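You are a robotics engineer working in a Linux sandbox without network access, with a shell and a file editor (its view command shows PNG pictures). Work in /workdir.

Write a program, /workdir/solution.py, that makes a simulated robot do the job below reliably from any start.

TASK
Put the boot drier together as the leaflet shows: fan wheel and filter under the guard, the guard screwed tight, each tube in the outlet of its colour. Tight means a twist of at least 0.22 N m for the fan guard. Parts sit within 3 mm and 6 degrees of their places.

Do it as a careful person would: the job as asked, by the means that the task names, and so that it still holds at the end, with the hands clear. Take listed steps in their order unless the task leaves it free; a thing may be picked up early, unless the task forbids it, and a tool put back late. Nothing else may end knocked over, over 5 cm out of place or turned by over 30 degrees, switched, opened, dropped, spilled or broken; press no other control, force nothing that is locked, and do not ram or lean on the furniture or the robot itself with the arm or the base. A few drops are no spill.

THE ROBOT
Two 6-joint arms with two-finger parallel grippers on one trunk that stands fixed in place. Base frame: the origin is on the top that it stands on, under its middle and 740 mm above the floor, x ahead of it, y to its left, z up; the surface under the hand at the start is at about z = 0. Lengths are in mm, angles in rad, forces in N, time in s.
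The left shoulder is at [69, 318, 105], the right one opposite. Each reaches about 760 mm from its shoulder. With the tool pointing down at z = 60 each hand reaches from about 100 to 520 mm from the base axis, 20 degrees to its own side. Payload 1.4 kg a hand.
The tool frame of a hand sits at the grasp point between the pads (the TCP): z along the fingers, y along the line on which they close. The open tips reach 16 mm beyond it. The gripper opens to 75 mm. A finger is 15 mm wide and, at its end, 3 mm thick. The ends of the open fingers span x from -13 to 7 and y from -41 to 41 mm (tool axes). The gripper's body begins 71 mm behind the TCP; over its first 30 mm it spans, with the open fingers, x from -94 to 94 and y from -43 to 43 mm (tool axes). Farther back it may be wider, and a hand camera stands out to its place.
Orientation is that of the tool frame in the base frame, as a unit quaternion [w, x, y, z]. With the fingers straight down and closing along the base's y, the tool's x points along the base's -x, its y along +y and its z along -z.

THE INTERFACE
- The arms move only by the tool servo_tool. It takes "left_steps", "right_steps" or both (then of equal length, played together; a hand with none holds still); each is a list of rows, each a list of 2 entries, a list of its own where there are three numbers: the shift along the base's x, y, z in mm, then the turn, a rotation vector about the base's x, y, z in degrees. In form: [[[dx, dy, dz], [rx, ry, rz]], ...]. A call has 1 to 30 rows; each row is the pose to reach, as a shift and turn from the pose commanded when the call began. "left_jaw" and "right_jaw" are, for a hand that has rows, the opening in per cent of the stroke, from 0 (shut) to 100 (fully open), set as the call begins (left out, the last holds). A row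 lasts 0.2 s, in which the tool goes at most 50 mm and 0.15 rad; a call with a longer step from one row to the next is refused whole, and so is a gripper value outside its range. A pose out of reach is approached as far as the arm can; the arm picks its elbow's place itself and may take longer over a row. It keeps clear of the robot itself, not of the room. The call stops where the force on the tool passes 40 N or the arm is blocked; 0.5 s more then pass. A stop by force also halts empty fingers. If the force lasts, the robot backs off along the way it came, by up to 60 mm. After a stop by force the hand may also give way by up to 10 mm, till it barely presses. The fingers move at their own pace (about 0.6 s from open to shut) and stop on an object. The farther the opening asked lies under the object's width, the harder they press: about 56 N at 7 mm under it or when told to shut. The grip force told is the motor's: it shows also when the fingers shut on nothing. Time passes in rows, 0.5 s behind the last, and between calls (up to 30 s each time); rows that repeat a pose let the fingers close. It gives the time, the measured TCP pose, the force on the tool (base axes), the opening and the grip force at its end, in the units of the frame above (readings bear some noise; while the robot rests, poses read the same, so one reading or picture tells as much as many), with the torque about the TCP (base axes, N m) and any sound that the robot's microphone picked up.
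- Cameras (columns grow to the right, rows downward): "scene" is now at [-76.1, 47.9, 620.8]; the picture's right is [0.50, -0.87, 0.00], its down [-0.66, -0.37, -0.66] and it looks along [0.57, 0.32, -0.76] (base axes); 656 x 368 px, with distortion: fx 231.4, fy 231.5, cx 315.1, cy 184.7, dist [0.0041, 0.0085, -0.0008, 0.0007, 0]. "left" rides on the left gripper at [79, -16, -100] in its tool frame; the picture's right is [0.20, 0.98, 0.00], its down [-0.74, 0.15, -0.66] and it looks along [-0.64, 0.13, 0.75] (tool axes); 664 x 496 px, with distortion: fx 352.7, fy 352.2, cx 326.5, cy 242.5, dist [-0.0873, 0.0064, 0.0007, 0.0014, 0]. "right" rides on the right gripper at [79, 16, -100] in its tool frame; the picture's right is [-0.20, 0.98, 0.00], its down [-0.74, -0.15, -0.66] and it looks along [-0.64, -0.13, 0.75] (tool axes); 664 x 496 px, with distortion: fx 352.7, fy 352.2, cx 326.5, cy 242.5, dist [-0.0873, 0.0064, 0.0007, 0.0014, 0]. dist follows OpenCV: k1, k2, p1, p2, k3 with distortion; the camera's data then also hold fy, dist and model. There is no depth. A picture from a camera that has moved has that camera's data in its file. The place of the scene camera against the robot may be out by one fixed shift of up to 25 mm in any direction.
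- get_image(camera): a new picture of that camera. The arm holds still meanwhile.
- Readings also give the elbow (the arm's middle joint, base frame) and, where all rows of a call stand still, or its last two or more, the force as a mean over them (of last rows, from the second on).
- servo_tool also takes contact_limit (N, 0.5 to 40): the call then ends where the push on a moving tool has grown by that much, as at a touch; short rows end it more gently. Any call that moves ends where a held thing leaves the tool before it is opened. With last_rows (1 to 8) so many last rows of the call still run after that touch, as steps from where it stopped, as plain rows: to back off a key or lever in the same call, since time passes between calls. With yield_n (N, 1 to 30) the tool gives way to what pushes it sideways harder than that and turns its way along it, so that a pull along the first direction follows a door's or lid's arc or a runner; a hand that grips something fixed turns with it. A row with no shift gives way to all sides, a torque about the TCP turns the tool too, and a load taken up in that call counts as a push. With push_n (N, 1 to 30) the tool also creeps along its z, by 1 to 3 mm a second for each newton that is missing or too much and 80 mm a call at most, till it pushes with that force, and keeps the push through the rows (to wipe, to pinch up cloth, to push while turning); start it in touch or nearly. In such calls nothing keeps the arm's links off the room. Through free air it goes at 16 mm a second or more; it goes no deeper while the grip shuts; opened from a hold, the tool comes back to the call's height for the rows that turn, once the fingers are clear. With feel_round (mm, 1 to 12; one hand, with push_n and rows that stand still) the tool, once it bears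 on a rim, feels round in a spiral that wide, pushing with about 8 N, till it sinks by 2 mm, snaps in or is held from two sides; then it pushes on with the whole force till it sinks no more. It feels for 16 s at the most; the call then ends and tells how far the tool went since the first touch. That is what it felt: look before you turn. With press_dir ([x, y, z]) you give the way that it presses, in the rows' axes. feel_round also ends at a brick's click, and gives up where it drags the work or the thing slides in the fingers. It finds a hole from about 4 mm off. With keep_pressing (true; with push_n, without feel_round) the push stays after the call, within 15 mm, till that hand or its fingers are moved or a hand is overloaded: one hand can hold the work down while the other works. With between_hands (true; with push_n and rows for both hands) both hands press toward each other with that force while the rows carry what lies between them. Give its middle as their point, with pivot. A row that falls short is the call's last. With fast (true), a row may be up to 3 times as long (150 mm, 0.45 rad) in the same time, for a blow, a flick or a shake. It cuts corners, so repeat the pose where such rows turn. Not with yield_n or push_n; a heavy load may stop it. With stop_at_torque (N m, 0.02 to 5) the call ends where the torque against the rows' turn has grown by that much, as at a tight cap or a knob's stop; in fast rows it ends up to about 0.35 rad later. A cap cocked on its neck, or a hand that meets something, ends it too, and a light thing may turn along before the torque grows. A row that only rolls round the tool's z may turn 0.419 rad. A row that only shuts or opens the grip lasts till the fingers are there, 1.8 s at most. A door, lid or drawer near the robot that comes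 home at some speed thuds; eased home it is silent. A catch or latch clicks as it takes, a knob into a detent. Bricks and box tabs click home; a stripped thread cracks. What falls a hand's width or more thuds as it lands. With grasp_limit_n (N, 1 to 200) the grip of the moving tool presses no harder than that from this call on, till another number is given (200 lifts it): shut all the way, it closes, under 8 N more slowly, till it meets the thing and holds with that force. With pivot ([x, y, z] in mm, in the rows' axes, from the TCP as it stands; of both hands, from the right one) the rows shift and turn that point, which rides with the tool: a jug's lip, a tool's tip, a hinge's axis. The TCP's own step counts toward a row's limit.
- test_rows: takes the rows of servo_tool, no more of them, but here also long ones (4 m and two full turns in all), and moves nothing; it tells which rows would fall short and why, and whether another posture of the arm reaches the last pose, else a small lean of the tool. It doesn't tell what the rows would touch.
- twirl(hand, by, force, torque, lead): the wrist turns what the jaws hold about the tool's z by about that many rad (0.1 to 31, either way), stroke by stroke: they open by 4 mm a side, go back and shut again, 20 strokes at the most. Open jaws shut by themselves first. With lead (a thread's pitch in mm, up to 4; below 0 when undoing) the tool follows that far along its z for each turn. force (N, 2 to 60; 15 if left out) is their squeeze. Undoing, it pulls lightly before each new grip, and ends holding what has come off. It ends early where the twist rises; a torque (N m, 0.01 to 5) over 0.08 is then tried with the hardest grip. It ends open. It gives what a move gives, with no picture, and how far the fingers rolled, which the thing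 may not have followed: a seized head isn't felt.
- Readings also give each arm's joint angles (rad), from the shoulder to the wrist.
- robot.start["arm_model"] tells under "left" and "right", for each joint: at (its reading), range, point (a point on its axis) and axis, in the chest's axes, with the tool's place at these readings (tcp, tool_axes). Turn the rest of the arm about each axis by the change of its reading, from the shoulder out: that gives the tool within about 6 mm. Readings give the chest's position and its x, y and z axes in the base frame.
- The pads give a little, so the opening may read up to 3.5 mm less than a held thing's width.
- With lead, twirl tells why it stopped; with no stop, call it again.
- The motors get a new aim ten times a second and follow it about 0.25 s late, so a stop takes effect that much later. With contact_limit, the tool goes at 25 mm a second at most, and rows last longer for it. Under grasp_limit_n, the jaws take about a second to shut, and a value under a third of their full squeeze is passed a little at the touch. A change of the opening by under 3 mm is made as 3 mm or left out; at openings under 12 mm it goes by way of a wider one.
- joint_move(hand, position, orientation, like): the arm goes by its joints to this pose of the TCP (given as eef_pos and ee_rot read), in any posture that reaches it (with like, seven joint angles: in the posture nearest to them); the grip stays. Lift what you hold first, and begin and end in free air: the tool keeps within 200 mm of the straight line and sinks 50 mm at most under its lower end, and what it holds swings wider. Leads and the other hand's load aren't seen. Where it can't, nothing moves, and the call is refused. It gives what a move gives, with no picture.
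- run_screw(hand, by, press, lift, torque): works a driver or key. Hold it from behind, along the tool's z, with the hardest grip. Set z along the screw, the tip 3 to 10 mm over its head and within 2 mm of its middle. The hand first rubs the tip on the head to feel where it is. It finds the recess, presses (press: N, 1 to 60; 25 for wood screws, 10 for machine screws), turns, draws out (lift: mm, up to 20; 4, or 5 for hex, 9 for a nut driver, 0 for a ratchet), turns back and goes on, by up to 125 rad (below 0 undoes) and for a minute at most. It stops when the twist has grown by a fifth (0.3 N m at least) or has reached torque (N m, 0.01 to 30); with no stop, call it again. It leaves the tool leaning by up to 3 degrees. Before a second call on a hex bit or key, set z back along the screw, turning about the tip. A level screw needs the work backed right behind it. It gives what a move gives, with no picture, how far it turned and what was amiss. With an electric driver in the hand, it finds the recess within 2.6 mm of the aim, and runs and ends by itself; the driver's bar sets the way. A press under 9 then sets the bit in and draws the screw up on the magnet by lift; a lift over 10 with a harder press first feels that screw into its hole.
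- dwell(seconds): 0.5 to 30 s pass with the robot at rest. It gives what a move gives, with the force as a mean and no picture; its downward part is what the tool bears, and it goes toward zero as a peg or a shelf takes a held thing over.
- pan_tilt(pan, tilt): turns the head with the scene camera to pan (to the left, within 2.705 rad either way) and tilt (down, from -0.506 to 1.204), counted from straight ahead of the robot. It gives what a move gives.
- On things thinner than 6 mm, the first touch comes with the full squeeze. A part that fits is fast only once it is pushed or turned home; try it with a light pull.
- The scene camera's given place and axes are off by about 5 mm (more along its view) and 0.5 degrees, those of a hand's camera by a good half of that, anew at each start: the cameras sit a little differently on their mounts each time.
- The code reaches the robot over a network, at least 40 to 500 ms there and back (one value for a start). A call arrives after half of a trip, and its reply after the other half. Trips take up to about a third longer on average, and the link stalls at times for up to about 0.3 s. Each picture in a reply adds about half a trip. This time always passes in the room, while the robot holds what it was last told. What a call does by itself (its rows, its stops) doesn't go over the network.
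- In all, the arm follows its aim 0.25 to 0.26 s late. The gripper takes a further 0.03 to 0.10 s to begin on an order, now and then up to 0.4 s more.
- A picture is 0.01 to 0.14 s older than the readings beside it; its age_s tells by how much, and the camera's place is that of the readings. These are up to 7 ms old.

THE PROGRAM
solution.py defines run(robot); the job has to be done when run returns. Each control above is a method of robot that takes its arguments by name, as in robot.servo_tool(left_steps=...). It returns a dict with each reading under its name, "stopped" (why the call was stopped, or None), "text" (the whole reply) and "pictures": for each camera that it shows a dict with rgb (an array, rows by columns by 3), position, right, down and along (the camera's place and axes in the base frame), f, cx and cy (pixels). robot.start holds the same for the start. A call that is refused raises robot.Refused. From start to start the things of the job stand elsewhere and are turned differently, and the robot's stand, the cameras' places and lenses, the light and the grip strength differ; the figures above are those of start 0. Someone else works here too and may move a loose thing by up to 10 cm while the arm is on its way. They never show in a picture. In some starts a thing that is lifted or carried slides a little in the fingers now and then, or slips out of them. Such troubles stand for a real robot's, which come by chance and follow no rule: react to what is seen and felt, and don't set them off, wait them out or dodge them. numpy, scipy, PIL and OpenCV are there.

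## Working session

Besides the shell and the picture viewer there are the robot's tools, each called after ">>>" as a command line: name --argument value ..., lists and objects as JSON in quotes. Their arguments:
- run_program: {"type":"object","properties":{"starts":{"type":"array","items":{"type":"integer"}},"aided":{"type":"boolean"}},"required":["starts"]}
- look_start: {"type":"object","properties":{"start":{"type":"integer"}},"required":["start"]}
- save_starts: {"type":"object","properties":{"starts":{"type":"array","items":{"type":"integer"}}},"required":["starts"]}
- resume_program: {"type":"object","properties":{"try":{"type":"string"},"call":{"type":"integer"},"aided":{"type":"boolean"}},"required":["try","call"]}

Start 0 reads:
t: 0.0
left_eef_pos: [187.1, 628.7, 116.4]
left_ee_rot: [-0.003, -0.002, 1.0, 0.008]
left_contact_force: [-0.6, 1.1, -0.8]
left_torque: [-0.01, 0.0, 0.01]
left_width: 74.9
left_grip_force: 0.1
left_joint angles: [-1.086, 0.372, 0.0, 1.417, 1.342, 1.583, -1.082]
left_elbow: [114.0, 402.1, 350.8]
right_eef_pos: [394.4, -296.6, 121.4]
right_ee_rot: [-0.023, 0.001, 1.0, 0.002]
right_contact_force: [0.1, 0.2, 0.8]
right_torque: [0.02, 0.01, -0.01]
right_width: 74.9
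right_grip_force: 0.0
right_joint angles: [0.007, 0.464, 0.0, 1.276, 1.45, 1.567, 0.009]
right_elbow: [198.1, -298.8, 341.0]
chest position: [-0.1, -0.1, 105.0]
chest axes: [[1.0, 0.0, 0.0], [0.0, 1.0, 0.0], [0.0, 0.0, 1.0]]
head pan, tilt: [0.518, 0.857]
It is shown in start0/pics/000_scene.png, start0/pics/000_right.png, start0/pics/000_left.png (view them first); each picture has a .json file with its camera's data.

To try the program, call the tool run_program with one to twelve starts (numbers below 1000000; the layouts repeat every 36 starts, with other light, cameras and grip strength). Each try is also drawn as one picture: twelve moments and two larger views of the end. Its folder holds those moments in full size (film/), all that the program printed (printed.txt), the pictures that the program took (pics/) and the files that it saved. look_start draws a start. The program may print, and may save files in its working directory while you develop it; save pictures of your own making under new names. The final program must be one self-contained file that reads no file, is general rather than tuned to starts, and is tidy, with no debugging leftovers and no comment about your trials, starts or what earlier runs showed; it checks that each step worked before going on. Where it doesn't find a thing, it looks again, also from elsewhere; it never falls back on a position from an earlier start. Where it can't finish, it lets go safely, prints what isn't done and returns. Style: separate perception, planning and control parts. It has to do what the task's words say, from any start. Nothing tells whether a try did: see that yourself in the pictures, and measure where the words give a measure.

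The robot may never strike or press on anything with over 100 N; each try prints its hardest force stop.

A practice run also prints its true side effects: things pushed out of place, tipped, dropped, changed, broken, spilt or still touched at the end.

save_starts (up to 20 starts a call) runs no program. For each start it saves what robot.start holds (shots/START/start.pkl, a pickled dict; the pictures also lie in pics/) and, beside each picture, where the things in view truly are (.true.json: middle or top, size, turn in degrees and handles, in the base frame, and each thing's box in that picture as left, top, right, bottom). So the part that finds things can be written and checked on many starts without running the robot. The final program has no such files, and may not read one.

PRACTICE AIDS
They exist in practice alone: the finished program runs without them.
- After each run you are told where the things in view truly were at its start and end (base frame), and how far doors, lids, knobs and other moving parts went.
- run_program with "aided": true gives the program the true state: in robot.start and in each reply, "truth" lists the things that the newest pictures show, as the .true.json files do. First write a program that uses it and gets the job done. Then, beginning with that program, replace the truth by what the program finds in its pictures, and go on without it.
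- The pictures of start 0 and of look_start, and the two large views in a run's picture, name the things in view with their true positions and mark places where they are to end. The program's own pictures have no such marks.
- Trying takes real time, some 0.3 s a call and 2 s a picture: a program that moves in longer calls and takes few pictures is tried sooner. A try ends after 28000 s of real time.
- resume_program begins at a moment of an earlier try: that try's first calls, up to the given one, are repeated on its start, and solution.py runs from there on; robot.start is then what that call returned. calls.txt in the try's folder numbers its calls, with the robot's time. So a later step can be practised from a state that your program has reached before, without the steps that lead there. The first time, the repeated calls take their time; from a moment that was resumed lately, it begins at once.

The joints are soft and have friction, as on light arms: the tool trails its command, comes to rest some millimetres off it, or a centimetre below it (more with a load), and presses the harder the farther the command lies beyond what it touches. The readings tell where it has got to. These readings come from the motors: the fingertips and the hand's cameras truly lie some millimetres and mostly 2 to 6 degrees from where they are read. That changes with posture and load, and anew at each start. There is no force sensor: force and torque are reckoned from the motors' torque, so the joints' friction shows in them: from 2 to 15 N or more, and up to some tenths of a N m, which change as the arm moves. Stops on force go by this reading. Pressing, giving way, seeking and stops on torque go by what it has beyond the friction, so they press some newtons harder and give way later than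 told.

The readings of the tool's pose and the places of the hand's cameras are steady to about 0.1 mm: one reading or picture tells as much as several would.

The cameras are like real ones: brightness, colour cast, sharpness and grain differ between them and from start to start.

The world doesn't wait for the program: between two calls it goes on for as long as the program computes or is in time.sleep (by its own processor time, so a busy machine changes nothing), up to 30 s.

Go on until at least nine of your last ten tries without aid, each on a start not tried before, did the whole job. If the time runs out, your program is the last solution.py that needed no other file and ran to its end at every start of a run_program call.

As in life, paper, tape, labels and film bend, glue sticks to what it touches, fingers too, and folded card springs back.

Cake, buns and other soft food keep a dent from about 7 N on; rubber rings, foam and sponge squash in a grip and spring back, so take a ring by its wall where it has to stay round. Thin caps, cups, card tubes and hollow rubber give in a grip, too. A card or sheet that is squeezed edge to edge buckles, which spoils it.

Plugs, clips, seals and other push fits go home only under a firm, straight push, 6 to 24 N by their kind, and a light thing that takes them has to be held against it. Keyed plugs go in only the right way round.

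```bash
cd /workdir; ls -laR . | head -50; for f in start0/pics/*.json; do echo $f; cat $f; echo; done; nproc; free -g; python3 -c "import cv2, scipy, numpy; print(cv2.__version__, scipy.__version__, numpy.__version__)"; python3 --version
```

```text
.:
total 16
drwxr-xr-x  4 agent agent 4096 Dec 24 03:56 .
drwxr-xr-x 22 root  root  4096 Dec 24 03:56 ..
drwxr-xr-x  2 agent agent 4096 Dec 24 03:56 pics
drwxr-xr-x  3 agent agent 4096 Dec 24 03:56 start0

./pics:
total 8
drwxr-xr-x 2 agent agent 4096 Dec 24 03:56 .
drwxr-xr-x 4 agent agent 4096 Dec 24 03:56 ..

./start0:
total 12
drwxr-xr-x 3 agent agent 4096 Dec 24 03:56 .
drwxr-xr-x 4 agent agent 4096 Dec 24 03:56 ..
drwxr-xr-x 2 agent agent 4096 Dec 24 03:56 pics

./start0/pics:
total 1164
drwxr-xr-x 2 agent agent   4096 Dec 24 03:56 .
drwxr-xr-x 3 agent agent   4096 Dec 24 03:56 ..
-rw-r--r-- 1 agent agent    273 Jan  1  1970 000_left.json
-rw-r--r-- 1 agent agent 461316 Jan  1  1970 000_left.png
-rw-r--r-- 1 agent agent    272 Jan  1  1970 000_right.json
-rw-r--r-- 1 agent agent 371144 Jan  1  1970 000_right.png
-rw-r--r-- 1 agent agent    272 Jan  1  1970 000_scene.json
-rw-r--r-- 1 agent agent 332446 Jan  1  1970 000_scene.png
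start0/pics/000_left.json
{"position": [109.2, 610.3, 216.7], "right": [-0.2057, 0.9784, 0.0177], "down": [0.7416, 0.1441, 0.6552], "along": [0.6386, 0.1478, -0.7553], "f": 352.7, "cx": 326.5, "cy": 242.5, "fy": 352.2, "dist": [-0.0873, 0.0064, 0.0007, 0.0014, 0], "model": "radial", "age_s": 0.036}
start0/pics/000_right.json
{"position": [320.1, -280.4, 225.3], "right": [0.2039, 0.979, -0.0048], "down": [0.7687, -0.157, 0.62], "along": [0.6062, -0.1301, -0.7846], "f": 352.7, "cx": 326.5, "cy": 242.5, "fy": 352.2, "dist": [-0.0873, 0.0064, 0.0007, 0.0014, 0], "model": "radial", "age_s": 0.038}
start0/pics/000_scene.json
{"position": [-76.1, 47.9, 620.8], "right": [0.4955, -0.8686, 0.0], "down": [-0.6562, -0.3744, -0.6552], "along": [0.5691, 0.3247, -0.7555], "f": 231.4, "cx": 315.1, "cy": 184.7, "fy": 231.5, "dist": [0.0041, 0.0085, -0.0008, 0.0007, 0], "model": "radial", "age_s": 0.023}
2
               total        used        free      shared  buff/cache   available
Mem:               3           0           3           0           0           3
Swap:              0           0           0
4.12.0 1.16.1 2.3.5
Python 3.13.15
```

View /workdir/start0/pics/000_scene.png

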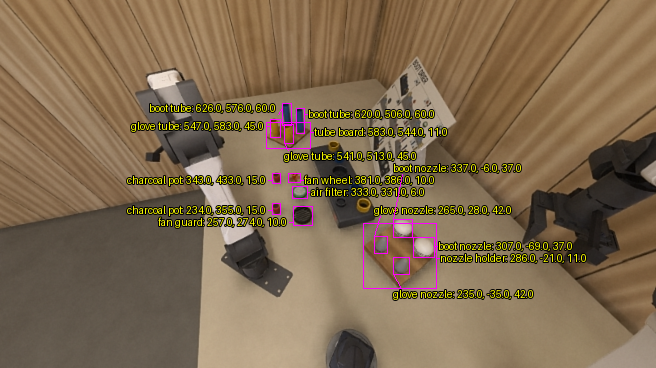

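View /workdir/start0/pics/000_right.png

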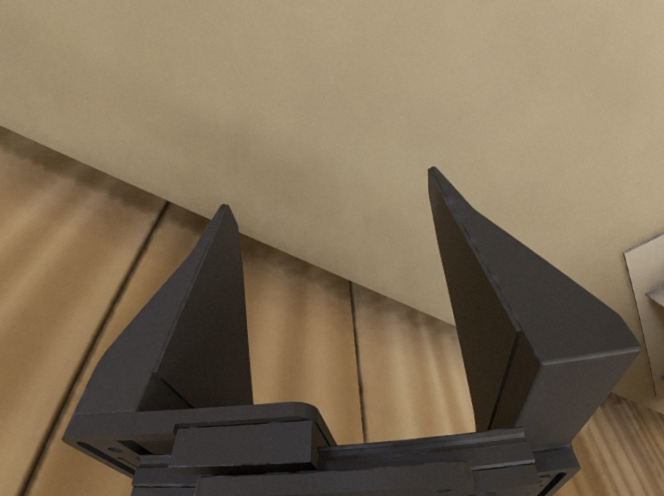

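View /workdir/start0/pics/000_left.png

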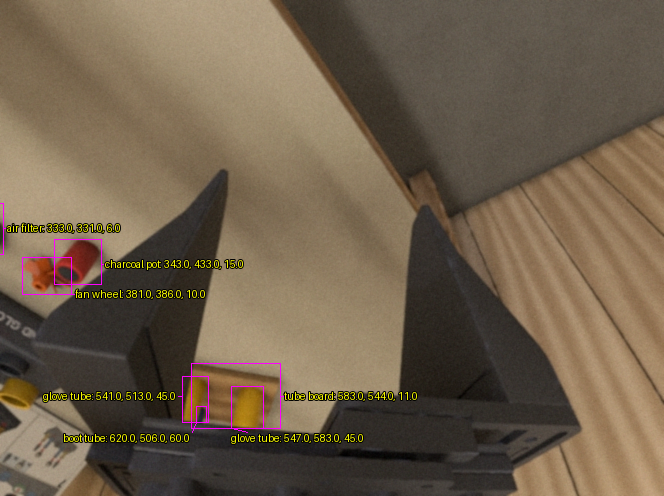

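>>> save_starts --starts '[0,1,2,3,4,5,6,7,8,9,10,11,12,13,14,15,16,17,18,19]'

```text
shots/0: start.pkl, pics/000_scene.true.json, pics/000_right.true.json, pics/000_left.true.json
shots/1: start.pkl, pics/000_scene.true.json, pics/000_right.true.json, pics/000_left.true.json
shots/2: start.pkl, pics/000_scene.true.json, pics/000_right.true.json, pics/000_left.true.json
shots/3: start.pkl, pics/000_scene.true.json, pics/000_right.true.json, pics/000_left.true.json
shots/4: start.pkl, pics/000_scene.true.json, pics/000_right.true.json, pics/000_left.true.json
shots/5: start.pkl, pics/000_scene.true.json, pics/000_right.true.json, pics/000_left.true.json
shots/6: start.pkl, pics/000_scene.true.json, pics/000_right.true.json, pics/000_left.true.json
shots/7: start.pkl, pics/000_scene.true.json, pics/000_right.true.json, pics/000_left.true.json
shots/8: start.pkl, pics/000_scene.true.json, pics/000_right.true.json, pics/000_left.true.json
shots/9: start.pkl, pics/000_scene.true.json, pics/000_right.true.json, pics/000_left.true.json
shots/10: start.pkl, pics/000_scene.true.json, pics/000_right.true.json, pics/000_left.true.json
shots/11: start.pkl, pics/000_scene.true.json, pics/000_right.true.json, pics/000_left.true.json
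shots/12: start.pkl, pics/000_scene.true.json, pics/000_right.true.json, pics/000_left.true.json
shots/13: start.pkl, pics/000_scene.true.json, pics/000_right.true.json, pics/000_left.true.json
shots/14: start.pkl, pics/000_scene.true.json, pics/000_right.true.json, pics/000_left.true.json
shots/15: start.pkl, pics/000_scene.true.json, pics/000_right.true.json, pics/000_left.true.json
shots/16: start.pkl, pics/000_scene.true.json, pics/000_right.true.json, pics/000_left.true.json
shots/17: start.pkl, pics/000_scene.true.json, pics/000_right.true.json, pics/000_left.true.json
shots/18: start.pkl, pics/000_scene.true.json, pics/000_right.true.json, pics/000_left.true.json
shots/19: start.pkl, pics/000_scene.true.json, pics/000_right.true.json, pics/000_left.true.json
```

>>> look_start --start 1

```text
t: 0.0
left_eef_pos: [187.4, 629.2, 108.0]
left_ee_rot: [-0.002, -0.002, 1.0, 0.009]
left_contact_force: [0.2, 0.6, -0.2]
left_torque: [0.0, 0.02, 0.01]
left_width: 75.0
left_grip_force: 0.1
left_joint angles: [-1.086, 0.372, 0.0, 1.45, 1.306, 1.583, -1.084]
left_elbow: [113.9, 402.8, 351.1]
right_eef_pos: [397.5, -296.4, 116.9]
right_ee_rot: [-0.017, -0.001, 1.0, 0.002]
right_contact_force: [-0.4, 1.0, -1.2]
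right_torque: [0.0, -0.03, 0.02]
right_width: 75.0
right_grip_force: 0.1
right_joint angles: [0.007, 0.464, 0.0, 1.29, 1.422, 1.566, 0.007]
right_elbow: [198.3, -299.2, 341.1]
chest position: [0.1, 0.0, 105.0]
chest axes: [[1.0, 0.0, 0.0], [0.0, 1.0, 0.0], [0.0, 0.0, 1.0]]
head pan, tilt: [0.264, 0.852]
pictures: runs/002_start1/pics/000_scene.png, runs/002_start1/pics/000_right.png, runs/002_start1/pics/000_left.png
```

```bash
cd /workdir; ls -R shots/0 runs; cat shots/0/pics/000_scene.true.json; echo; python3 -c "
import pickle
d=pickle.load(open('shots/0/start.pkl','rb'))
for k,v in d.items():
    if k=='pictures':
        for c,p in v.items(): print(c,{a:(b if a!='rgb' else b.shape) for a,b in p.items()})
    else: print(k,repr(v))
"
```

```text
runs:
002_start1

runs/002_start1:
pics

runs/002_start1/pics:
000_left.json
000_left.png
000_right.json
000_right.png
000_scene.json
000_scene.png

shots/0:
pics
start.pkl

shots/0/pics:
000_left.json
000_left.png
000_left.true.json
000_right.json
000_right.png
000_right.true.json
000_scene.json
000_scene.png
000_scene.true.json
{"time_s": 0.0, "things": [{"name": "fan wheel", "centre": [381.0, 386.0, 10.0], "size": [43.0, 42.0, 20.0], "yaw": -122.0, "tilt": 0, "foot_top_z": [0.0, 20.0], "box": [288, 173, 300, 182]}, {"name": "air filter", "centre": [333.0, 331.0, 6.0], "size": [52.0, 52.0, 12.0], "yaw": -120.0, "tilt": 0, "foot_top_z": [0.0, 12.0], "box": [292, 186, 307, 198]}, {"name": "charcoal pot", "centre": [343.0, 433.0, 15.0], "size": [24.0, 24.0, 30.0], "yaw": -97.0, "tilt": 0, "foot_top_z": [0.0, 30.0], "box": [272, 173, 280, 183]}, {"name": "charcoal pot", "centre": [234.0, 355.0, 15.0], "size": [24.0, 24.0, 30.0], "yaw": -172.0, "tilt": 0, "foot_top_z": [0.0, 30.0], "box": [272, 203, 280, 214]}, {"name": "glove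 tube", "centre": [547.0, 583.0, 45.0], "size": [30.0, 29.0, 70.0], "yaw": -95.0, "tilt": 0, "foot_top_z": [10.0, 80.0], "box": [270, 119, 280, 137]}, {"name": "glove nozzle", "centre": [265.0, 28.0, 42.0], "size": [32.0, 32.0, 71.0], "yaw": -115.0, "tilt": 0, "foot_top_z": [6.0, 77.0], "box": [374, 236, 387, 253]}, {"name": "boot tube", "centre": [626.0, 576.0, 60.0], "size": [30.0, 29.0, 100.0], "yaw": -95.0, "tilt": 0, "foot_top_z": [10.0, 110.0], "box": [282, 103, 291, 125]}, {"name": "boot nozzle", "centre": [337.0, -6.0, 37.0], "size": [48.0, 48.0, 62.0], "yaw": -115.0, "tilt": 0, "foot_top_z": [6.0, 68.0], "box": [393, 219, 412, 237]}, {"name": "boot tube", "centre": [620.0, 506.0, 60.0], "size": [30.0, 29.0, 100.0], "yaw": -95.0, "tilt": 0, "foot_top_z": [10.0, 110.0], "box": [296, 108, 304, 133]}, {"name": "boot nozzle", "centre": [307.0, -69.0, 37.0], "size": [48.0, 48.0, 62.0], "yaw": -115.0, "tilt": 0, "foot_top_z": [6.0, 68.0], "box": [413, 237, 434, 257]}, {"name": "glove tube", "centre": [541.0, 513.0, 45.0], "size": [30.0, 29.0, 70.0], "yaw": -95.0, "tilt": 0, "foot_top_z": [10.0, 80.0], "box": [284, 124, 293, 143]}, {"name": "glove nozzle", "centre": [235.0, -35.0, 42.0], "size": [32.0, 32.0, 71.0], "yaw": -115.0, "tilt": 0, "foot_top_z": [6.0, 77.0], "box": [393, 257, 409, 274]}, {"name": "fan guard", "centre": [257.0, 274.0, 10.0], "size": [60.0, 57.0, 19.0], "yaw": -127.0, "tilt": 0, "foot_top_z": [0.0, 19.0], "box": [293, 206, 312, 225]}, {"name": "nozzle holder", "centre": [286.0, -21.0, 11.0], "size": [130.0, 140.0, 22.0], "yaw": -115.0, "tilt": 0, "foot_top_z": [0.0, 22.0], "box": [363, 223, 436, 288]}, {"name": "tube board", "centre": [583.0, 544.0, 11.0], "size": [130.0, 140.0, 21.0], "yaw": -95.0, "tilt": 0, "foot_top_z": [0.0, 21.0], "box": [266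, 122, 310, 148]}]}
stopped None
text 't: 0.0\nleft_eef_pos: [187.1, 628.7, 116.4]\nleft_ee_rot: [-0.003, -0.002, 1.0, 0.008]\nleft_contact_force: [-0.6, 1.1, -0.8]\nleft_torque: [-0.01, 0.0, 0.01]\nleft_width: 74.9\nleft_grip_force: 0.1\nleft_joint angles: [-1.086, 0.372, 0.0, 1.417, 1.342, 1.583, -1.082]\nleft_elbow: [114.0, 402.1, 350.8]\nright_eef_pos: [394.4, -296.6, 121.4]\nright_ee_rot: [-0.023, 0.001, 1.0, 0.002]\nright_contact_force: [0.1, 0.2, 0.8]\nright_torque: [0.02, 0.01, -0.01]\nright_width: 74.9\nright_grip_force: 0.0\nright_joint angles: [0.007, 0.464, 0.0, 1.276, 1.45, 1.567, 0.009]\nright_elbow: [198.1, -298.8, 341.0]\nchest position: [-0.1, -0.1, 105.0]\nchest axes: [[1.0, 0.0, 0.0], [0.0, 1.0, 0.0], [0.0, 0.0, 1.0]]\nhead pan, tilt: [0.518, 0.857]'
t 0.0
left_eef_pos [187.1, 628.7, 116.4]
left_ee_rot [-0.003, -0.002, 1.0, 0.008]
left_contact_force [-0.6, 1.1, -0.8]
left_torque [-0.01, 0.0, 0.01]
left_width 74.9
left_grip_force 0.1
left_joint angles [-1.086, 0.372, 0.0, 1.417, 1.342, 1.583, -1.082]
left_elbow [114.0, 402.1, 350.8]
right_eef_pos [394.4, -296.6, 121.4]
right_ee_rot [-0.023, 0.001, 1.0, 0.002]
right_contact_force [0.1, 0.2, 0.8]
right_torque [0.02, 0.01, -0.01]
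right_width 74.9
right_grip_force 0.0
right_joint angles [0.007, 0.464, 0.0, 1.276, 1.45, 1.567, 0.009]
right_elbow [198.1, -298.8, 341.0]
chest position [-0.1, -0.1, 105.0]
chest axes [[1.0, 0.0, 0.0], [0.0, 1.0, 0.0], [0.0, 0.0, 1.0]]
head pan, tilt [0.518, 0.857]
scene {'position': array([-76.1,  47.9, 620.8]), 'right': array([ 0.4955, -0.8686,  0.    ]), 'down': array([-0.6562, -0.3744, -0.6552]), 'along': array([ 0.5691,  0.3247, -0.7555]), 'f': 231.4, 'cx': 315.1, 'cy': 184.7, 'fy': 231.5, 'dist': array([ 0.0041,  0.0085, -0.0008,  0.0007,  0.    ]), 'model': 'radial', 'age_s': 0.023, 'rgb': (368, 656, 3)}
right {'position': array([ 320.1, -280.4,  225.3]), 'right': array([ 0.2039,  0.979 , -0.0048]), 'down': array([ 0.7687, -0.157 ,  0.62  ]), 'along': array([ 0.6062, -0.1301, -0.7846]), 'f': 352.7, 'cx': 326.5, 'cy': 242.5, 'fy': 352.2, 'dist': array([-0.0873,  0.0064,  0.0007,  0.0014,  0.    ]), 'model': 'radial', 'age_s': 0.038, 'rgb': (496, 664, 3)}
left {'position': array([109.2, 610.3, 216.7]), 'right': array([-0.2057,  0.9784,  0.0177]), 'down': array([0.7416, 0.1441, 0.6552]), 'along': array([ 0.6386,  0.1478, -0.7553]), 'f': 352.7, 'cx': 326.5, 'cy': 242.5, 'fy': 352.2, 'dist': array([-0.0873,  0.0064,  0.0007,  0.0014,  0.    ]), 'model': 'radial', 'age_s': 0.036, 'rgb': (496, 664, 3)}
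arm_model {'left': {'at': [-1.08542, 0.37123, 0.0, 1.41791, 1.34129, 1.58266, -1.0828], 'range': [[-2.58309, 3.01942], [-1.53589, 2.05949], [0.0, 0.0], [0.03491, 3.05433], [-1.53589, 1.53589], [0.03491, 3.10669], [-2.05949, 2.05949]], 'point': [[60.0, 300.0, -40.9], [69.4, 317.7, 0.0], [69.4, 317.7, 0.0], [114.0, 402.4, 246.0], [231.7, 625.5, 251.5], [250.5, 661.1, 178.0], [231.8, 626.7, 142.3]], 'axis': [[0.0, 0.0, -1.0], [-0.8845, 0.4665, 0.0], [0.0, 0.0, 0.0], [-0.8845, 0.4665, 0.0], [-0.8845, 0.4665, 0.0], [0.4665, 0.8845, 0.0111], [0.0053, -0.0153, 0.9999]], 'slides': [False, False, False, False, False, False, False], 'tcp': [187.1, 628.6, 11.5], 'tool_axes': [[-1.0, -0.0027, 0.0053], [-0.0027, 0.9999, 0.0153], [-0.0053, 0.0153, -0.9999]]}, 'right': {'at': [0.00698, 0.46373, 0.0, 1.27531, 1.44967, 1.56713, 0.00803], 'range': [[-2.58309, 3.01942], [-1.53589, 2.05949], [0.0, 0.0], [0.03491, 3.05433], [-1.53589, 1.53589], [0.03491, 3.10669], [-2.05949, 2.05949]], 'point': [[60.0, -300.0, -40.9], [80.0, -299.8, 0.0], [80.0, -299.8, 0.0], [198.1, -299.0, 236.2], [449.7, -297.3, 254.3], [485.6, -297.0, 178.5], [444.5, -297.2, 145.1]], 'axis': [[0.0, 0.0, 1.0], [-0.007, 1.0, 0.0], [0.0, 0.0, 0.0], [-0.007, 1.0, 0.0], [-0.007, 1.0, 0.0], [-0.9989, -0.007, 0.0472], [-0.0472, 0.0034, -0.9989]], 'slides': [False, False, False, False, False, False, False], 'tcp': [394.4, -296.7, 16.3], 'tool_axes': [[-0.9989, 0.0011, 0.0472], [0.0013, 1.0, 0.0034], [-0.0472, 0.0034, -0.9989]]}}
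```

View /workdir/runs/002_start1/pics/000_scene.png

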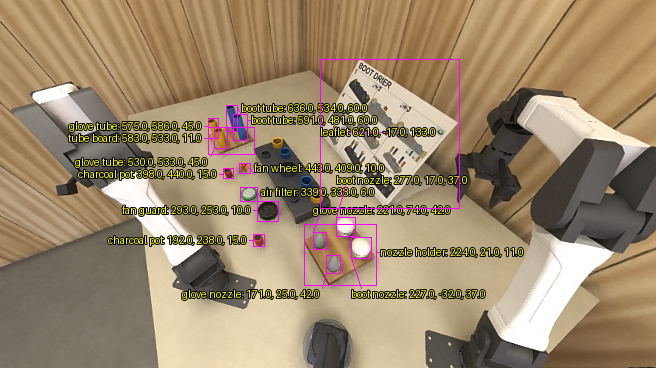

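>>> save_starts --starts '[20,21,22,23,24,25,26,27,28,29,30,31,32,33,34,35]'

```text
shots/20: start.pkl, pics/000_scene.true.json, pics/000_right.true.json, pics/000_left.true.json
shots/21: start.pkl, pics/000_scene.true.json, pics/000_right.true.json, pics/000_left.true.json
shots/22: start.pkl, pics/000_scene.true.json, pics/000_right.true.json, pics/000_left.true.json
shots/23: start.pkl, pics/000_scene.true.json, pics/000_right.true.json, pics/000_left.true.json
shots/24: start.pkl, pics/000_scene.true.json, pics/000_right.true.json, pics/000_left.true.json
shots/25: start.pkl, pics/000_scene.true.json, pics/000_right.true.json, pics/000_left.true.json
shots/26: start.pkl, pics/000_scene.true.json, pics/000_right.true.json, pics/000_left.true.json
shots/27: start.pkl, pics/000_scene.true.json, pics/000_right.true.json, pics/000_left.true.json
shots/28: start.pkl, pics/000_scene.true.json, pics/000_right.true.json, pics/000_left.true.json
shots/29: start.pkl, pics/000_scene.true.json, pics/000_right.true.json, pics/000_left.true.json
shots/30: start.pkl, pics/000_scene.true.json, pics/000_right.true.json, pics/000_left.true.json
shots/31: start.pkl, pics/000_scene.true.json, pics/000_right.true.json, pics/000_left.true.json
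shots/32: start.pkl, pics/000_scene.true.json, pics/000_right.true.json, pics/000_left.true.json
shots/33: start.pkl, pics/000_scene.true.json, pics/000_right.true.json, pics/000_left.true.json
shots/34: start.pkl, pics/000_scene.true.json, pics/000_right.true.json, pics/000_left.true.json
shots/35: start.pkl, pics/000_scene.true.json, pics/000_right.true.json, pics/000_left.true.json
```

```bash
cd /workdir; cat > lst.py <<'E'
import json,pickle,numpy as np,cv2
names=set()
ims=[]
for s in range(36):
    d=pickle.load(open(f'shots/{s}/start.pkl','rb'))
    T={}
    for c in ['scene','left','right']:
        for t in json.load(open(f'shots/{s}/pics/000_{c}.true.json'))['things']:
            T[(t['name'],tuple(t.get('centre',t.get('top',[]))))]=t
            names.add(t['name'])
    def g(n): return ' '.join(f"({int(t['centre'][0])},{int(t['centre'][1])},{int(t['yaw'])})" for k,t in T.items() if k[0]==n)
    print(s,'W',g('fan wheel'),'F',g('air filter'),'G',g('fan guard'),'TB',g('tube board'),'NH',g('nozzle holder'),'L',g('leaflet'),'P',g('charcoal pot'),np.round(d['left_eef_pos'][:2]),np.round(d['right_eef_pos'][:2]),d['head pan, tilt'])
    ims.append(d['pictures']['scene']['rgb'])
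print(names)
for k in range(3):
    m=np.vstack([np.hstack(ims[k*12+r*3:k*12+r*3+3]) for r in range(4)])
    cv2.imwrite(f'pics/m{k}.png',m[...,::-1])
E
python3 lst.py
```

```text
0 W (381,386,-122) F (333,331,-120) G (257,274,-127) TB (583,544,-95) NH (286,-21,-115) L  P (343,433,-97) (234,355,-172) [187. 629.] [ 394. -297.] [0.518, 0.857]
1 W (443,409,-123) F (339,338,-129) G (293,253,-144) TB (583,533,-131) NH (224,21,-136) L (621,-17,-137) P (398,440,-135) (192,238,-145) [187. 629.] [ 398. -296.] [0.264, 0.852]
2 W (426,390,-126) F (338,345,-143) G (279,243,-138) TB  NH  L  P (405,482,-112) (212,330,-149) [187. 630.] [ 398. -296.] [0.67, 0.897]
3 W (428,429,-139) F (325,331,-136) G (265,280,-150) TB  NH (283,13,-128) L (605,-15,-122) P (490,477,-114) (209,134,-129) [188. 629.] [ 398. -296.] [0.342, 0.899]
4 W (234,-161,-55) F (284,-245,-67) G (357,-294,-50) TB (215,75,-42) NH (685,-344,-61) L  P (156,-149,-27) (310,-362,-11) [306. 297.] [ 398. -297.] [-0.321, 0.977]
5 W (393,391,-141) F (343,347,-133) G (261,284,-146) TB  NH (176,19,-144) L (573,36,-135) P (489,425,-141) (263,197,-126) [187. 630.] [ 397. -297.] [0.026, 1.051]
6 W (256,-225,-57) F (309,-290,-33) G (355,-399,-29) TB (158,-47,-30) NH (702,-399,-22) L (596,-37,-40) P (222,-172,-22) (577,-358,-24) [396. 297.] [ 397. -297.] [-0.258, 0.96]
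7 W (217,-98,-38) F (289,-225,-40) G (351,-314,-34) TB (148,47,-36) NH (651,-367,-7) L  P (194,-200,-85) (422,-293,-19) [398. 296.] [ 396. -297.] [-0.045, 0.857]
8 W (399,393,-126) F (345,326,-131) G (295,257,-131) TB (727,393,-113) NH  L (539,-65,-149) P (486,465,-138) (193,239,-147) [397. 296.] [ 395. -296.] [0.346, 0.902]
9 W (398,394,-111) F (338,335,-112) G (264,264,-127) TB  NH  L (584,-34,-141) P (350,461,-159) (272,71,-154) [188. 628.] [ 398. -297.] [0.808, 0.927]
10 W (377,414,-155) F (314,356,-114) G (251,269,-138) TB (667,501,-102) NH (189,57,-145) L (640,52,-129) P (455,471,-149) (178,234,-169) [395. 297.] [ 399. -296.] [0.016, 0.972]
11 W (421,422,-131) F (327,341,-156) G (263,247,-149) TB  NH (247,8,-121) L (656,42,-124) P (578,418,-130) (210,151,-157) [188. 629.] [ 397. -297.] [0.337, 0.806]
12 W (226,-200,-43) F (334,-299,-60) G (261,-343,-38) TB (197,62,-25) NH  L (540,58,-55) P (195,-146,-27) (388,-338,-70) [303. 297.] [ 188. -629.] [-0.284, 0.883]
13 W (402,382,-159) F (370,280,-131) G (293,217,-128) TB  NH (162,30,-123) L (701,31,-137) P (567,403,-146) (296,307,-163) [187. 628.] [ 397. -297.] [0.433, 0.897]
14 W (390,404,-153) F (346,324,-140) G (272,272,-133) TB  NH (216,5,-117) L (534,-16,-126) P (343,447,-140) (240,352,-167) [186. 626.] [ 399. -296.] [0.002, 1.056]
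15 W (313,365,-116) F (353,302,-132) G (279,262,-149) TB (553,551,-137) NH (216,34,-143) L (571,-96,-133) P (504,432,-141) (213,331,-169) [187. 629.] [ 307. -297.] [0.209, 0.988]
16 W (451,405,-149) F (323,354,-109) G (260,249,-150) TB (578,510,-168) NH  L (645,38,-152) P (369,420,-134) (276,83,-134) [188. 629.] [ 398. -297.] [0.426, 0.904]
17 W (414,378,-107) F (324,356,-123) G (302,258,-130) TB  NH (145,58,-135) L (571,-81,-128) P (333,449,-95) (192,183,-118) [187. 629.] [ 303. -297.] [0.241, 0.979]
18 W (321,386,-122) F (342,295,-133) G (238,285,-157) TB (553,542,-107) NH (109,125,-141) L (610,9,-155) P (429,442,-131) (254,196,-130) [398. 297.] [ 398. -297.] [0.948, 0.937]
19 W (425,424,-133) F (328,329,-100) G (239,280,-121) TB (569,482,-139) NH (170,60,-140) L (607,68,-122) P (323,463,-125) (187,204,-154) [188. 629.] [ 398. -296.] [0.618, 1.002]
20 W (397,410,-151) F (342,349,-126) G (262,261,-157) TB (646,467,-123) NH  L (534,19,-139) P (506,454,-125) (178,210,-136) [394. 296.] [ 398. -296.] [0.321, 0.963]
21 W (528,-293,140) F (481,-199,155) G (437,-101,130) TB (575,-547,159) NH (175,-51,148) L (253,-561,137) P (611,-225,162) (383,-68,137) [396. 297.] [ 398. -297.] [-0.401, 0.855]
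22 W (346,403,-108) F (356,308,-138) G (256,297,-136) TB  NH  L (567,39,-131) P (460,415,-117) (301,238,-127) [188. 629.] [ 396. -297.] [0.304, 0.942]
23 W (447,350,-137) F (389,300,-122) G (278,239,-155) TB (645,452,-118) NH  L (712,116,-132) P (464,422,-130) (252,111,-107) [398. 296.] [ 398. -296.] [0.532, 0.99]
24 W (388,403,-162) F (348,301,-138) G (242,286,-134) TB (719,401,-150) NH (121,129,-147) L (495,-10,-146) P (480,459,-112) (263,106,-119) [397. 297.] [ 396. -297.] [0.049, 0.988]
25 W (222,-203,-66) F (321,-293,-34) G (365,-362,-47) TB (207,83,-35) NH  L (600,69,-42) P (267,-38,-38) (483,-425,-66) [397. 297.] [ 397. -297.] [-0.23, 0.867]
26 W (377,423,-144) F (352,334,-142) G (283,272,-137) TB  NH (305,-20,-143) L  P (483,442,-101) (187,238,-171) [189. 629.] [ 398. -296.] [0.026, 0.82]
27 W (244,-264,-75) F (335,-298,-24) G (369,-395,-61) TB  NH  L (563,36,-42) P (184,-207,-11) (554,-358,-60) [394. 297.] [ 188. -629.] [-0.368, 0.969]
28 W (436,417,-166) F (322,353,-136) G (262,290,-151) TB  NH (230,-4,-108) L  P (403,482,-134) (204,225,-153) [188. 629.] [ 398. -297.] [0.595, 0.901]
29 W (420,376,-116) F (354,334,-142) G (289,260,-144) TB (683,363,-133) NH  L (529,-24,-126) P (435,485,-156) (233,210,-163) [397. 296.] [ 398. -297.] [0.82, 1.037]
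30 W (212,-110,-71) F (291,-225,-45) G (363,-296,-18) TB (164,106,-77) NH  L (642,-35,-40) P (199,-203,-17) (273,-336,-53) [397. 297.] [ 188. -628.] [-0.148, 0.974]
31 W (433,402,-168) F (335,305,-135) G (266,258,-105) TB  NH (289,-17,-105) L  P (388,452,-134) (193,142,-130) [188. 629.] [ 398. -297.] [0.056, 0.853]
32 W (263,-198,-66) F (313,-253,-45) G (381,-291,-40) TB (218,112,-63) NH  L (659,24,-61) P (177,-166,-30) (283,-337,-58) [398. 297.] [ 188. -629.] [-0.141, 0.944]
33 W (332,403,-142) F (344,313,-123) G (270,273,-135) TB (541,565,-118) NH (214,23,-156) L (540,-27,-140) P (370,443,-159) (192,195,-115) [187. 629.] [ 399. -297.] [0.703, 0.84]
34 W (484,-336,113) F (354,-259,142) G (459,-245,136) TB (519,-634,149) NH  L (105,-603,139) P (497,-424,121) (389,-168,155) [394. 297.] [ 159. -542.] [-0.36, 0.88]
35 W (462,420,-136) F (318,360,-112) G (274,246,-120) TB (614,527,-138) NH (192,33,-170) L  P (592,406,-157) (243,328,-167) [187. 630.] [ 396. -297.] [0.682, 0.845]
{'nozzle holder', 'leaflet', 'boot tube', 'boot nozzle', 'glove nozzle', 'fan wheel', 'tube board', 'glove tube', 'air filter', 'blower base', 'fan guard', 'charcoal pot'}
```

View /workdir/pics/m0.png

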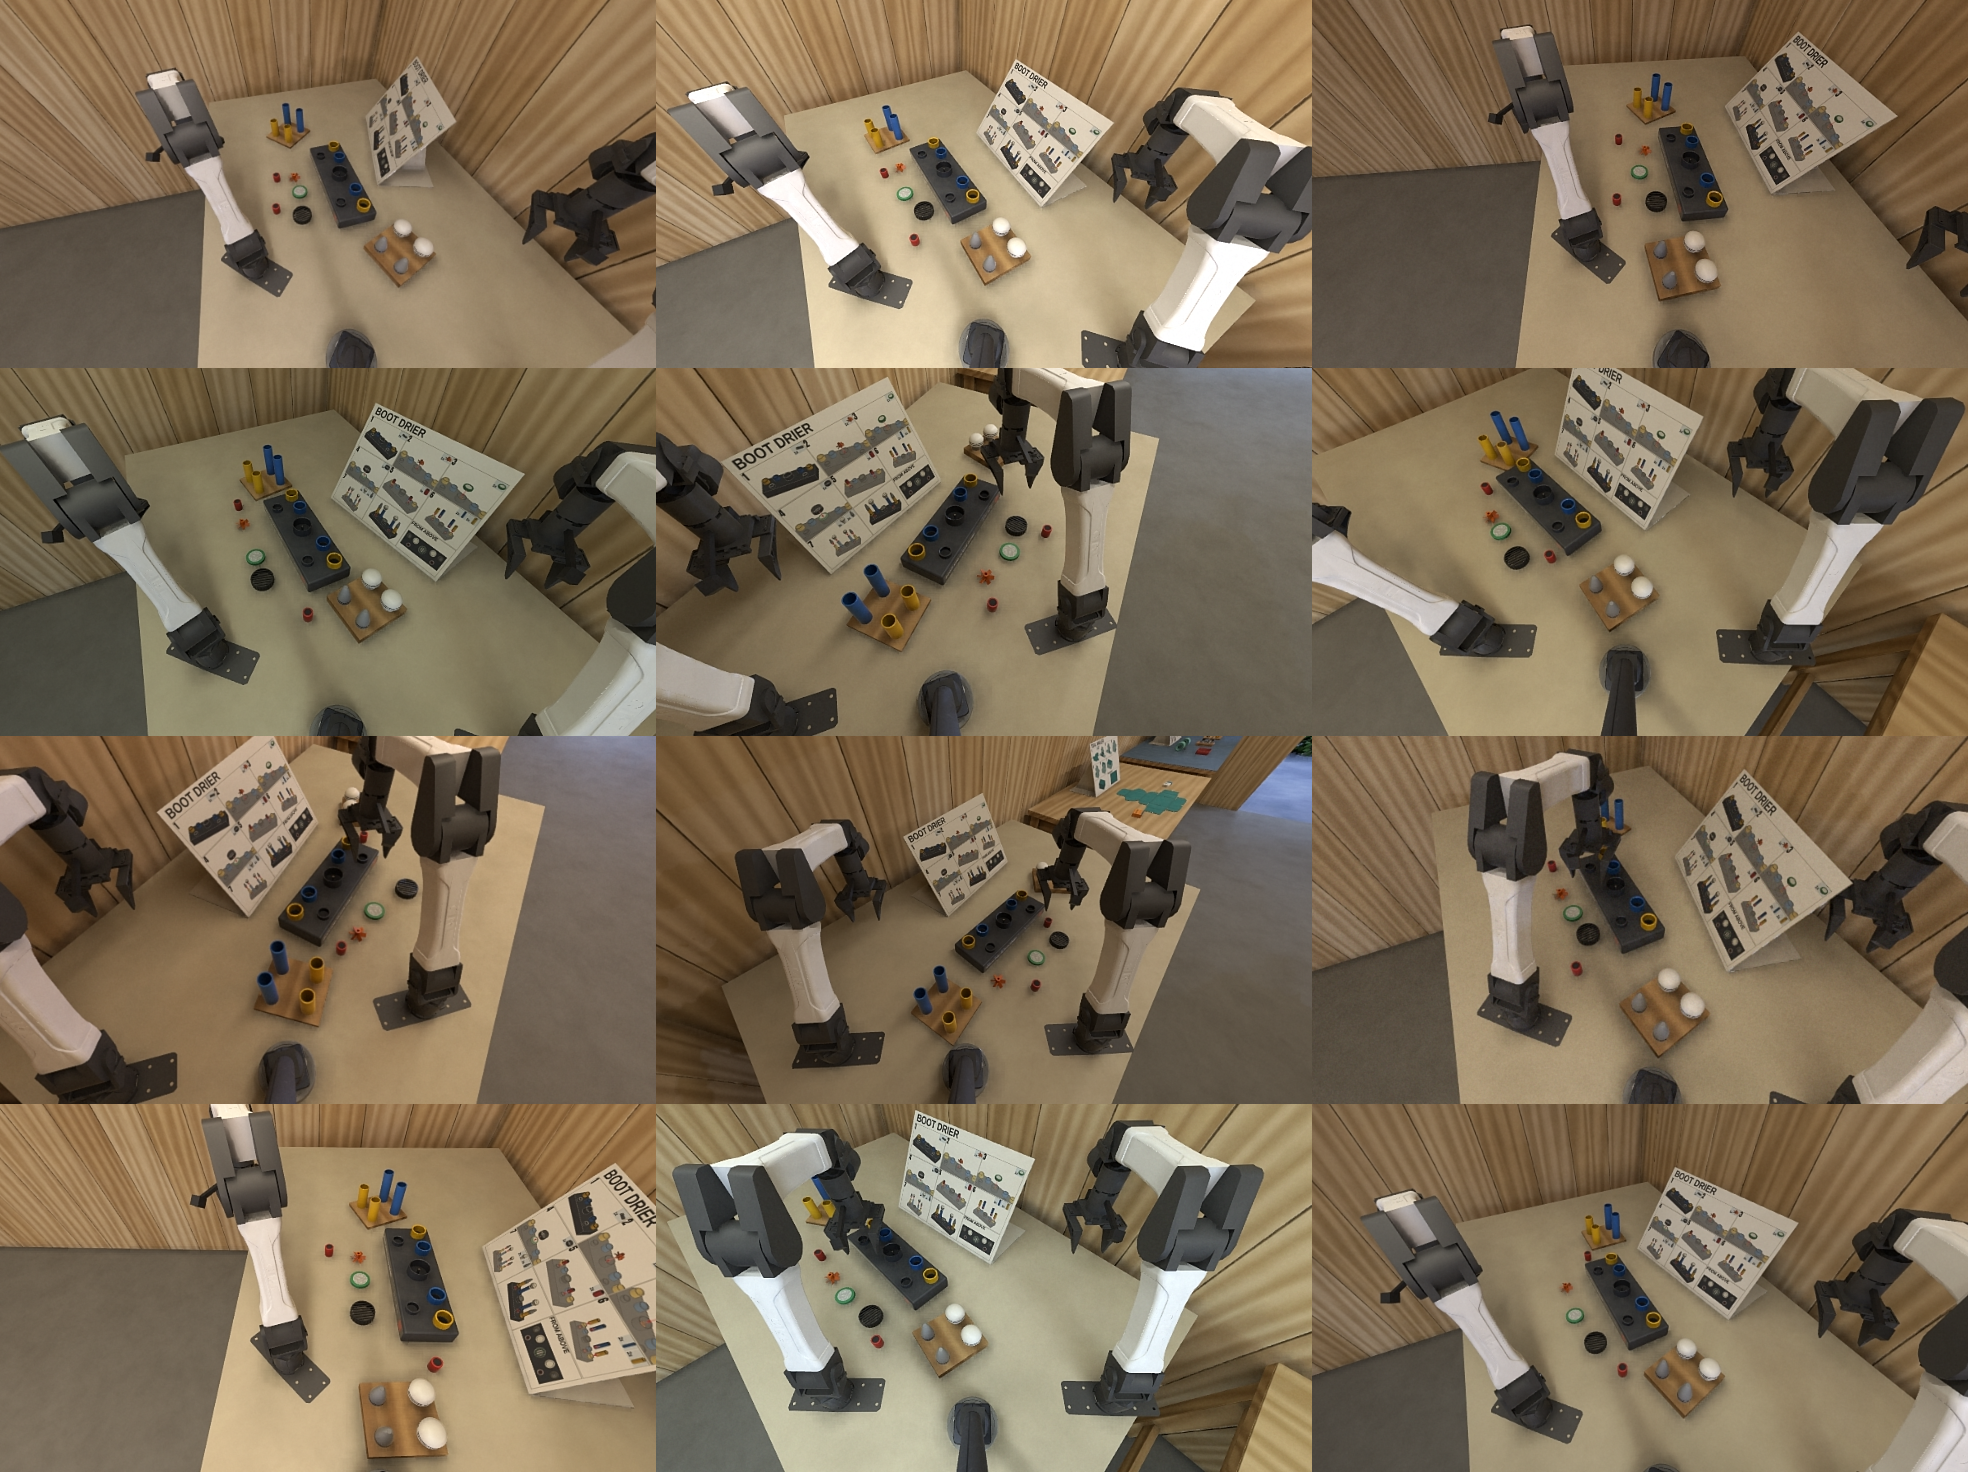

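```bash
cd /workdir; python3 -c "
import json
for s in range(36):
    for c in ['scene','left','right']:
        for t in json.load(open(f'shots/{s}/pics/000_{c}.true.json'))['things']:
            if t['name']=='blower base' or (t['name']=='leaflet' and s<4): print(s,c,t)
"
```

```text
1 scene {'name': 'leaflet', 'centre': [621.0, -17.0, 133.0], 'size': [420.0, 193.0, 265.0], 'yaw': -137.0, 'tilt': 0, 'foot_top_z': [0.0, 265.0], 'box': [320, 59, 459, 208]}
1 left {'name': 'leaflet', 'centre': [621.0, -17.0, 133.0], 'size': [420.0, 193.0, 265.0], 'yaw': -137.0, 'tilt': 0, 'foot_top_z': [0.0, 265.0]}
1 right {'name': 'leaflet', 'centre': [621.0, -17.0, 133.0], 'size': [420.0, 193.0, 265.0], 'yaw': -137.0, 'tilt': 0, 'foot_top_z': [0.0, 265.0], 'box': [434, 61, 678, 470]}
3 scene {'name': 'leaflet', 'centre': [605.0, -15.0, 133.0], 'size': [420.0, 193.0, 265.0], 'yaw': -122.0, 'tilt': 0, 'foot_top_z': [0.0, 265.0], 'box': [331, 33, 525, 214]}
3 left {'name': 'leaflet', 'centre': [605.0, -15.0, 133.0], 'size': [420.0, 193.0, 265.0], 'yaw': -122.0, 'tilt': 0, 'foot_top_z': [0.0, 265.0]}
3 right {'name': 'leaflet', 'centre': [605.0, -15.0, 133.0], 'size': [420.0, 193.0, 265.0], 'yaw': -122.0, 'tilt': 0, 'foot_top_z': [0.0, 265.0], 'box': [406, 104, 681, 522]}
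4 scene {'name': 'blower base', 'centre': [403.0, -134.0, 35.0], 'size': [340.0, 120.0, 70.0], 'yaw': -45.0, 'tilt': 0, 'foot_top_z': [0.0, 70.0], 'box': [244, 105, 344, 218]}
4 left {'name': 'blower base', 'centre': [403.0, -134.0, 35.0], 'size': [340.0, 120.0, 70.0], 'yaw': -45.0, 'tilt': 0, 'foot_top_z': [0.0, 70.0]}
4 right {'name': 'blower base', 'centre': [403.0, -134.0, 35.0], 'size': [340.0, 120.0, 70.0], 'yaw': -45.0, 'tilt': 0, 'foot_top_z': [0.0, 70.0], 'box': [352, -37, 685, 316]}
6 scene {'name': 'blower base', 'centre': [403.0, -205.0, 35.0], 'size': [340.0, 120.0, 70.0], 'yaw': -45.0, 'tilt': 0, 'foot_top_z': [0.0, 70.0], 'box': [278, 100, 379, 211]}
6 left {'name': 'blower base', 'centre': [403.0, -205.0, 35.0], 'size': [340.0, 120.0, 70.0], 'yaw': -45.0, 'tilt': 0, 'foot_top_z': [0.0, 70.0]}
6 right {'name': 'blower base', 'centre': [403.0, -205.0, 35.0], 'size': [340.0, 120.0, 70.0], 'yaw': -45.0, 'tilt': 0, 'foot_top_z': [0.0, 70.0], 'box': [254, -36, 684, 332]}
7 scene {'name': 'blower base', 'centre': [403.0, -134.0, 35.0], 'size': [340.0, 120.0, 70.0], 'yaw': -45.0, 'tilt': 0, 'foot_top_z': [0.0, 70.0], 'box': [299, 154, 388, 237]}
7 left {'name': 'blower base', 'centre': [403.0, -134.0, 35.0], 'size': [340.0, 120.0, 70.0], 'yaw': -45.0, 'tilt': 0, 'foot_top_z': [0.0, 70.0]}
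7 right {'name': 'blower base', 'centre': [403.0, -134.0, 35.0], 'size': [340.0, 120.0, 70.0], 'yaw': -45.0, 'tilt': 0, 'foot_top_z': [0.0, 70.0], 'box': [358, -37, 685, 302]}
8 scene {'name': 'blower base', 'centre': [431.0, 233.0, 35.0], 'size': [340.0, 120.0, 70.0], 'yaw': -135.0, 'tilt': 0, 'foot_top_z': [0.0, 70.0], 'box': [265, 111, 353, 218]}
8 left {'name': 'blower base', 'centre': [431.0, 233.0, 35.0], 'size': [340.0, 120.0, 70.0], 'yaw': -135.0, 'tilt': 0, 'foot_top_z': [0.0, 70.0], 'box': [-26, -36, 401, 363]}
8 right {'name': 'blower base', 'centre': [431.0, 233.0, 35.0], 'size': [340.0, 120.0, 70.0], 'yaw': -135.0, 'tilt': 0, 'foot_top_z': [0.0, 70.0]}
10 scene {'name': 'blower base', 'centre': [431.0, 233.0, 35.0], 'size': [340.0, 120.0, 70.0], 'yaw': -135.0, 'tilt': 0, 'foot_top_z': [0.0, 70.0], 'box': [191, 115, 292, 207]}
10 left {'name': 'blower base', 'centre': [431.0, 233.0, 35.0], 'size': [340.0, 120.0, 70.0], 'yaw': -135.0, 'tilt': 0, 'foot_top_z': [0.0, 70.0], 'box': [-26, -36, 399, 366]}
10 right {'name': 'blower base', 'centre': [431.0, 233.0, 35.0], 'size': [340.0, 120.0, 70.0], 'yaw': -135.0, 'tilt': 0, 'foot_top_z': [0.0, 70.0]}
18 scene {'name': 'blower base', 'centre': [431.0, 233.0, 35.0], 'size': [340.0, 120.0, 70.0], 'yaw': -135.0, 'tilt': 0, 'foot_top_z': [0.0, 70.0], 'box': [401, 144, 456, 236]}
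18 left {'name': 'blower base', 'centre': [431.0, 233.0, 35.0], 'size': [340.0, 120.0, 70.0], 'yaw': -135.0, 'tilt': 0, 'foot_top_z': [0.0, 70.0], 'box': [-28, -36, 408, 333]}
18 right {'name': 'blower base', 'centre': [431.0, 233.0, 35.0], 'size': [340.0, 120.0, 70.0], 'yaw': -135.0, 'tilt': 0, 'foot_top_z': [0.0, 70.0]}
20 scene {'name': 'blower base', 'centre': [431.0, 233.0, 35.0], 'size': [340.0, 120.0, 70.0], 'yaw': -135.0, 'tilt': 0, 'foot_top_z': [0.0, 70.0], 'box': [262, 93, 358, 206]}
20 left {'name': 'blower base', 'centre': [431.0, 233.0, 35.0], 'size': [340.0, 120.0, 70.0], 'yaw': -135.0, 'tilt': 0, 'foot_top_z': [0.0, 70.0], 'box': [-26, -36, 406, 367]}
20 right {'name': 'blower base', 'centre': [431.0, 233.0, 35.0], 'size': [340.0, 120.0, 70.0], 'yaw': -135.0, 'tilt': 0, 'foot_top_z': [0.0, 70.0]}
21 scene {'name': 'blower base', 'centre': [375.0, -290.0, 35.0], 'size': [340.0, 120.0, 70.0], 'yaw': 135.0, 'tilt': 0, 'foot_top_z': [0.0, 70.0], 'box': [287, 140, 364, 239]}
21 left {'name': 'blower base', 'centre': [375.0, -290.0, 35.0], 'size': [340.0, 120.0, 70.0], 'yaw': 135.0, 'tilt': 0, 'foot_top_z': [0.0, 70.0]}
21 right {'name': 'blower base', 'centre': [375.0, -290.0, 35.0], 'size': [340.0, 120.0, 70.0], 'yaw': 135.0, 'tilt': 0, 'foot_top_z': [0.0, 70.0], 'box': [127, -29, 577, 328]}
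23 scene {'name': 'blower base', 'centre': [467.0, 198.0, 35.0], 'size': [340.0, 120.0, 70.0], 'yaw': -135.0, 'tilt': 0, 'foot_top_z': [0.0, 70.0], 'box': [330, 87, 411, 189]}
23 left {'name': 'blower base', 'centre': [467.0, 198.0, 35.0], 'size': [340.0, 120.0, 70.0], 'yaw': -135.0, 'tilt': 0, 'foot_top_z': [0.0, 70.0], 'box': [-24, -37, 353, 393]}
23 right {'name': 'blower base', 'centre': [467.0, 198.0, 35.0], 'size': [340.0, 120.0, 70.0], 'yaw': -135.0, 'tilt': 0, 'foot_top_z': [0.0, 70.0]}
24 scene {'name': 'blower base', 'centre': [431.0, 233.0, 35.0], 'size': [340.0, 120.0, 70.0], 'yaw': -135.0, 'tilt': 0, 'foot_top_z': [0.0, 70.0], 'box': [200, 111, 296, 203]}
24 left {'name': 'blower base', 'centre': [431.0, 233.0, 35.0], 'size': [340.0, 120.0, 70.0], 'yaw': -135.0, 'tilt': 0, 'foot_top_z': [0.0, 70.0], 'box': [-27, -36, 405, 354]}
24 right {'name': 'blower base', 'centre': [431.0, 233.0, 35.0], 'size': [340.0, 120.0, 70.0], 'yaw': -135.0, 'tilt': 0, 'foot_top_z': [0.0, 70.0]}
25 scene {'name': 'blower base', 'centre': [403.0, -205.0, 35.0], 'size': [340.0, 120.0, 70.0], 'yaw': -45.0, 'tilt': 0, 'foot_top_z': [0.0, 70.0], 'box': [291, 142, 371, 229]}
25 left {'name': 'blower base', 'centre': [403.0, -205.0, 35.0], 'size': [340.0, 120.0, 70.0], 'yaw': -45.0, 'tilt': 0, 'foot_top_z': [0.0, 70.0]}
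25 right {'name': 'blower base', 'centre': [403.0, -205.0, 35.0], 'size': [340.0, 120.0, 70.0], 'yaw': -45.0, 'tilt': 0, 'foot_top_z': [0.0, 70.0], 'box': [248, -36, 684, 330]}
29 scene {'name': 'blower base', 'centre': [431.0, 233.0, 35.0], 'size': [340.0, 120.0, 70.0], 'yaw': -135.0, 'tilt': 0, 'foot_top_z': [0.0, 70.0], 'box': [391, 78, 464, 199]}
29 left {'name': 'blower base', 'centre': [431.0, 233.0, 35.0], 'size': [340.0, 120.0, 70.0], 'yaw': -135.0, 'tilt': 0, 'foot_top_z': [0.0, 70.0], 'box': [-26, -36, 405, 361]}
29 right {'name': 'blower base', 'centre': [431.0, 233.0, 35.0], 'size': [340.0, 120.0, 70.0], 'yaw': -135.0, 'tilt': 0, 'foot_top_z': [0.0, 70.0]}
30 scene {'name': 'blower base', 'centre': [403.0, -134.0, 35.0], 'size': [340.0, 120.0, 70.0], 'yaw': -45.0, 'tilt': 0, 'foot_top_z': [0.0, 70.0], 'box': [273, 106, 381, 213]}
30 left {'name': 'blower base', 'centre': [403.0, -134.0, 35.0], 'size': [340.0, 120.0, 70.0], 'yaw': -45.0, 'tilt': 0, 'foot_top_z': [0.0, 70.0]}
30 right {'name': 'blower base', 'centre': [403.0, -134.0, 35.0], 'size': [340.0, 120.0, 70.0], 'yaw': -45.0, 'tilt': 0, 'foot_top_z': [0.0, 70.0], 'box': [662, 323, 684, 366]}
32 scene {'name': 'blower base', 'centre': [403.0, -134.0, 35.0], 'size': [340.0, 120.0, 70.0], 'yaw': -45.0, 'tilt': 0, 'foot_top_z': [0.0, 70.0], 'box': [267, 112, 392, 235]}
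32 left {'name': 'blower base', 'centre': [403.0, -134.0, 35.0], 'size': [340.0, 120.0, 70.0], 'yaw': -45.0, 'tilt': 0, 'foot_top_z': [0.0, 70.0]}
32 right {'name': 'blower base', 'centre': [403.0, -134.0, 35.0], 'size': [340.0, 120.0, 70.0], 'yaw': -45.0, 'tilt': 0, 'foot_top_z': [0.0, 70.0], 'box': [665, 296, 685, 335]}
34 scene {'name': 'blower base', 'centre': [304.0, -361.0, 35.0], 'size': [340.0, 120.0, 70.0], 'yaw': 135.0, 'tilt': 0, 'foot_top_z': [0.0, 70.0], 'box': [341, 150, 410, 250]}
34 left {'name': 'blower base', 'centre': [304.0, -361.0, 35.0], 'size': [340.0, 120.0, 70.0], 'yaw': 135.0, 'tilt': 0, 'foot_top_z': [0.0, 70.0]}
34 right {'name': 'blower base', 'centre': [304.0, -361.0, 35.0], 'size': [340.0, 120.0, 70.0], 'yaw': 135.0, 'tilt': 0, 'foot_top_z': [0.0, 70.0], 'box': [401, 85, 682, 377]}
```

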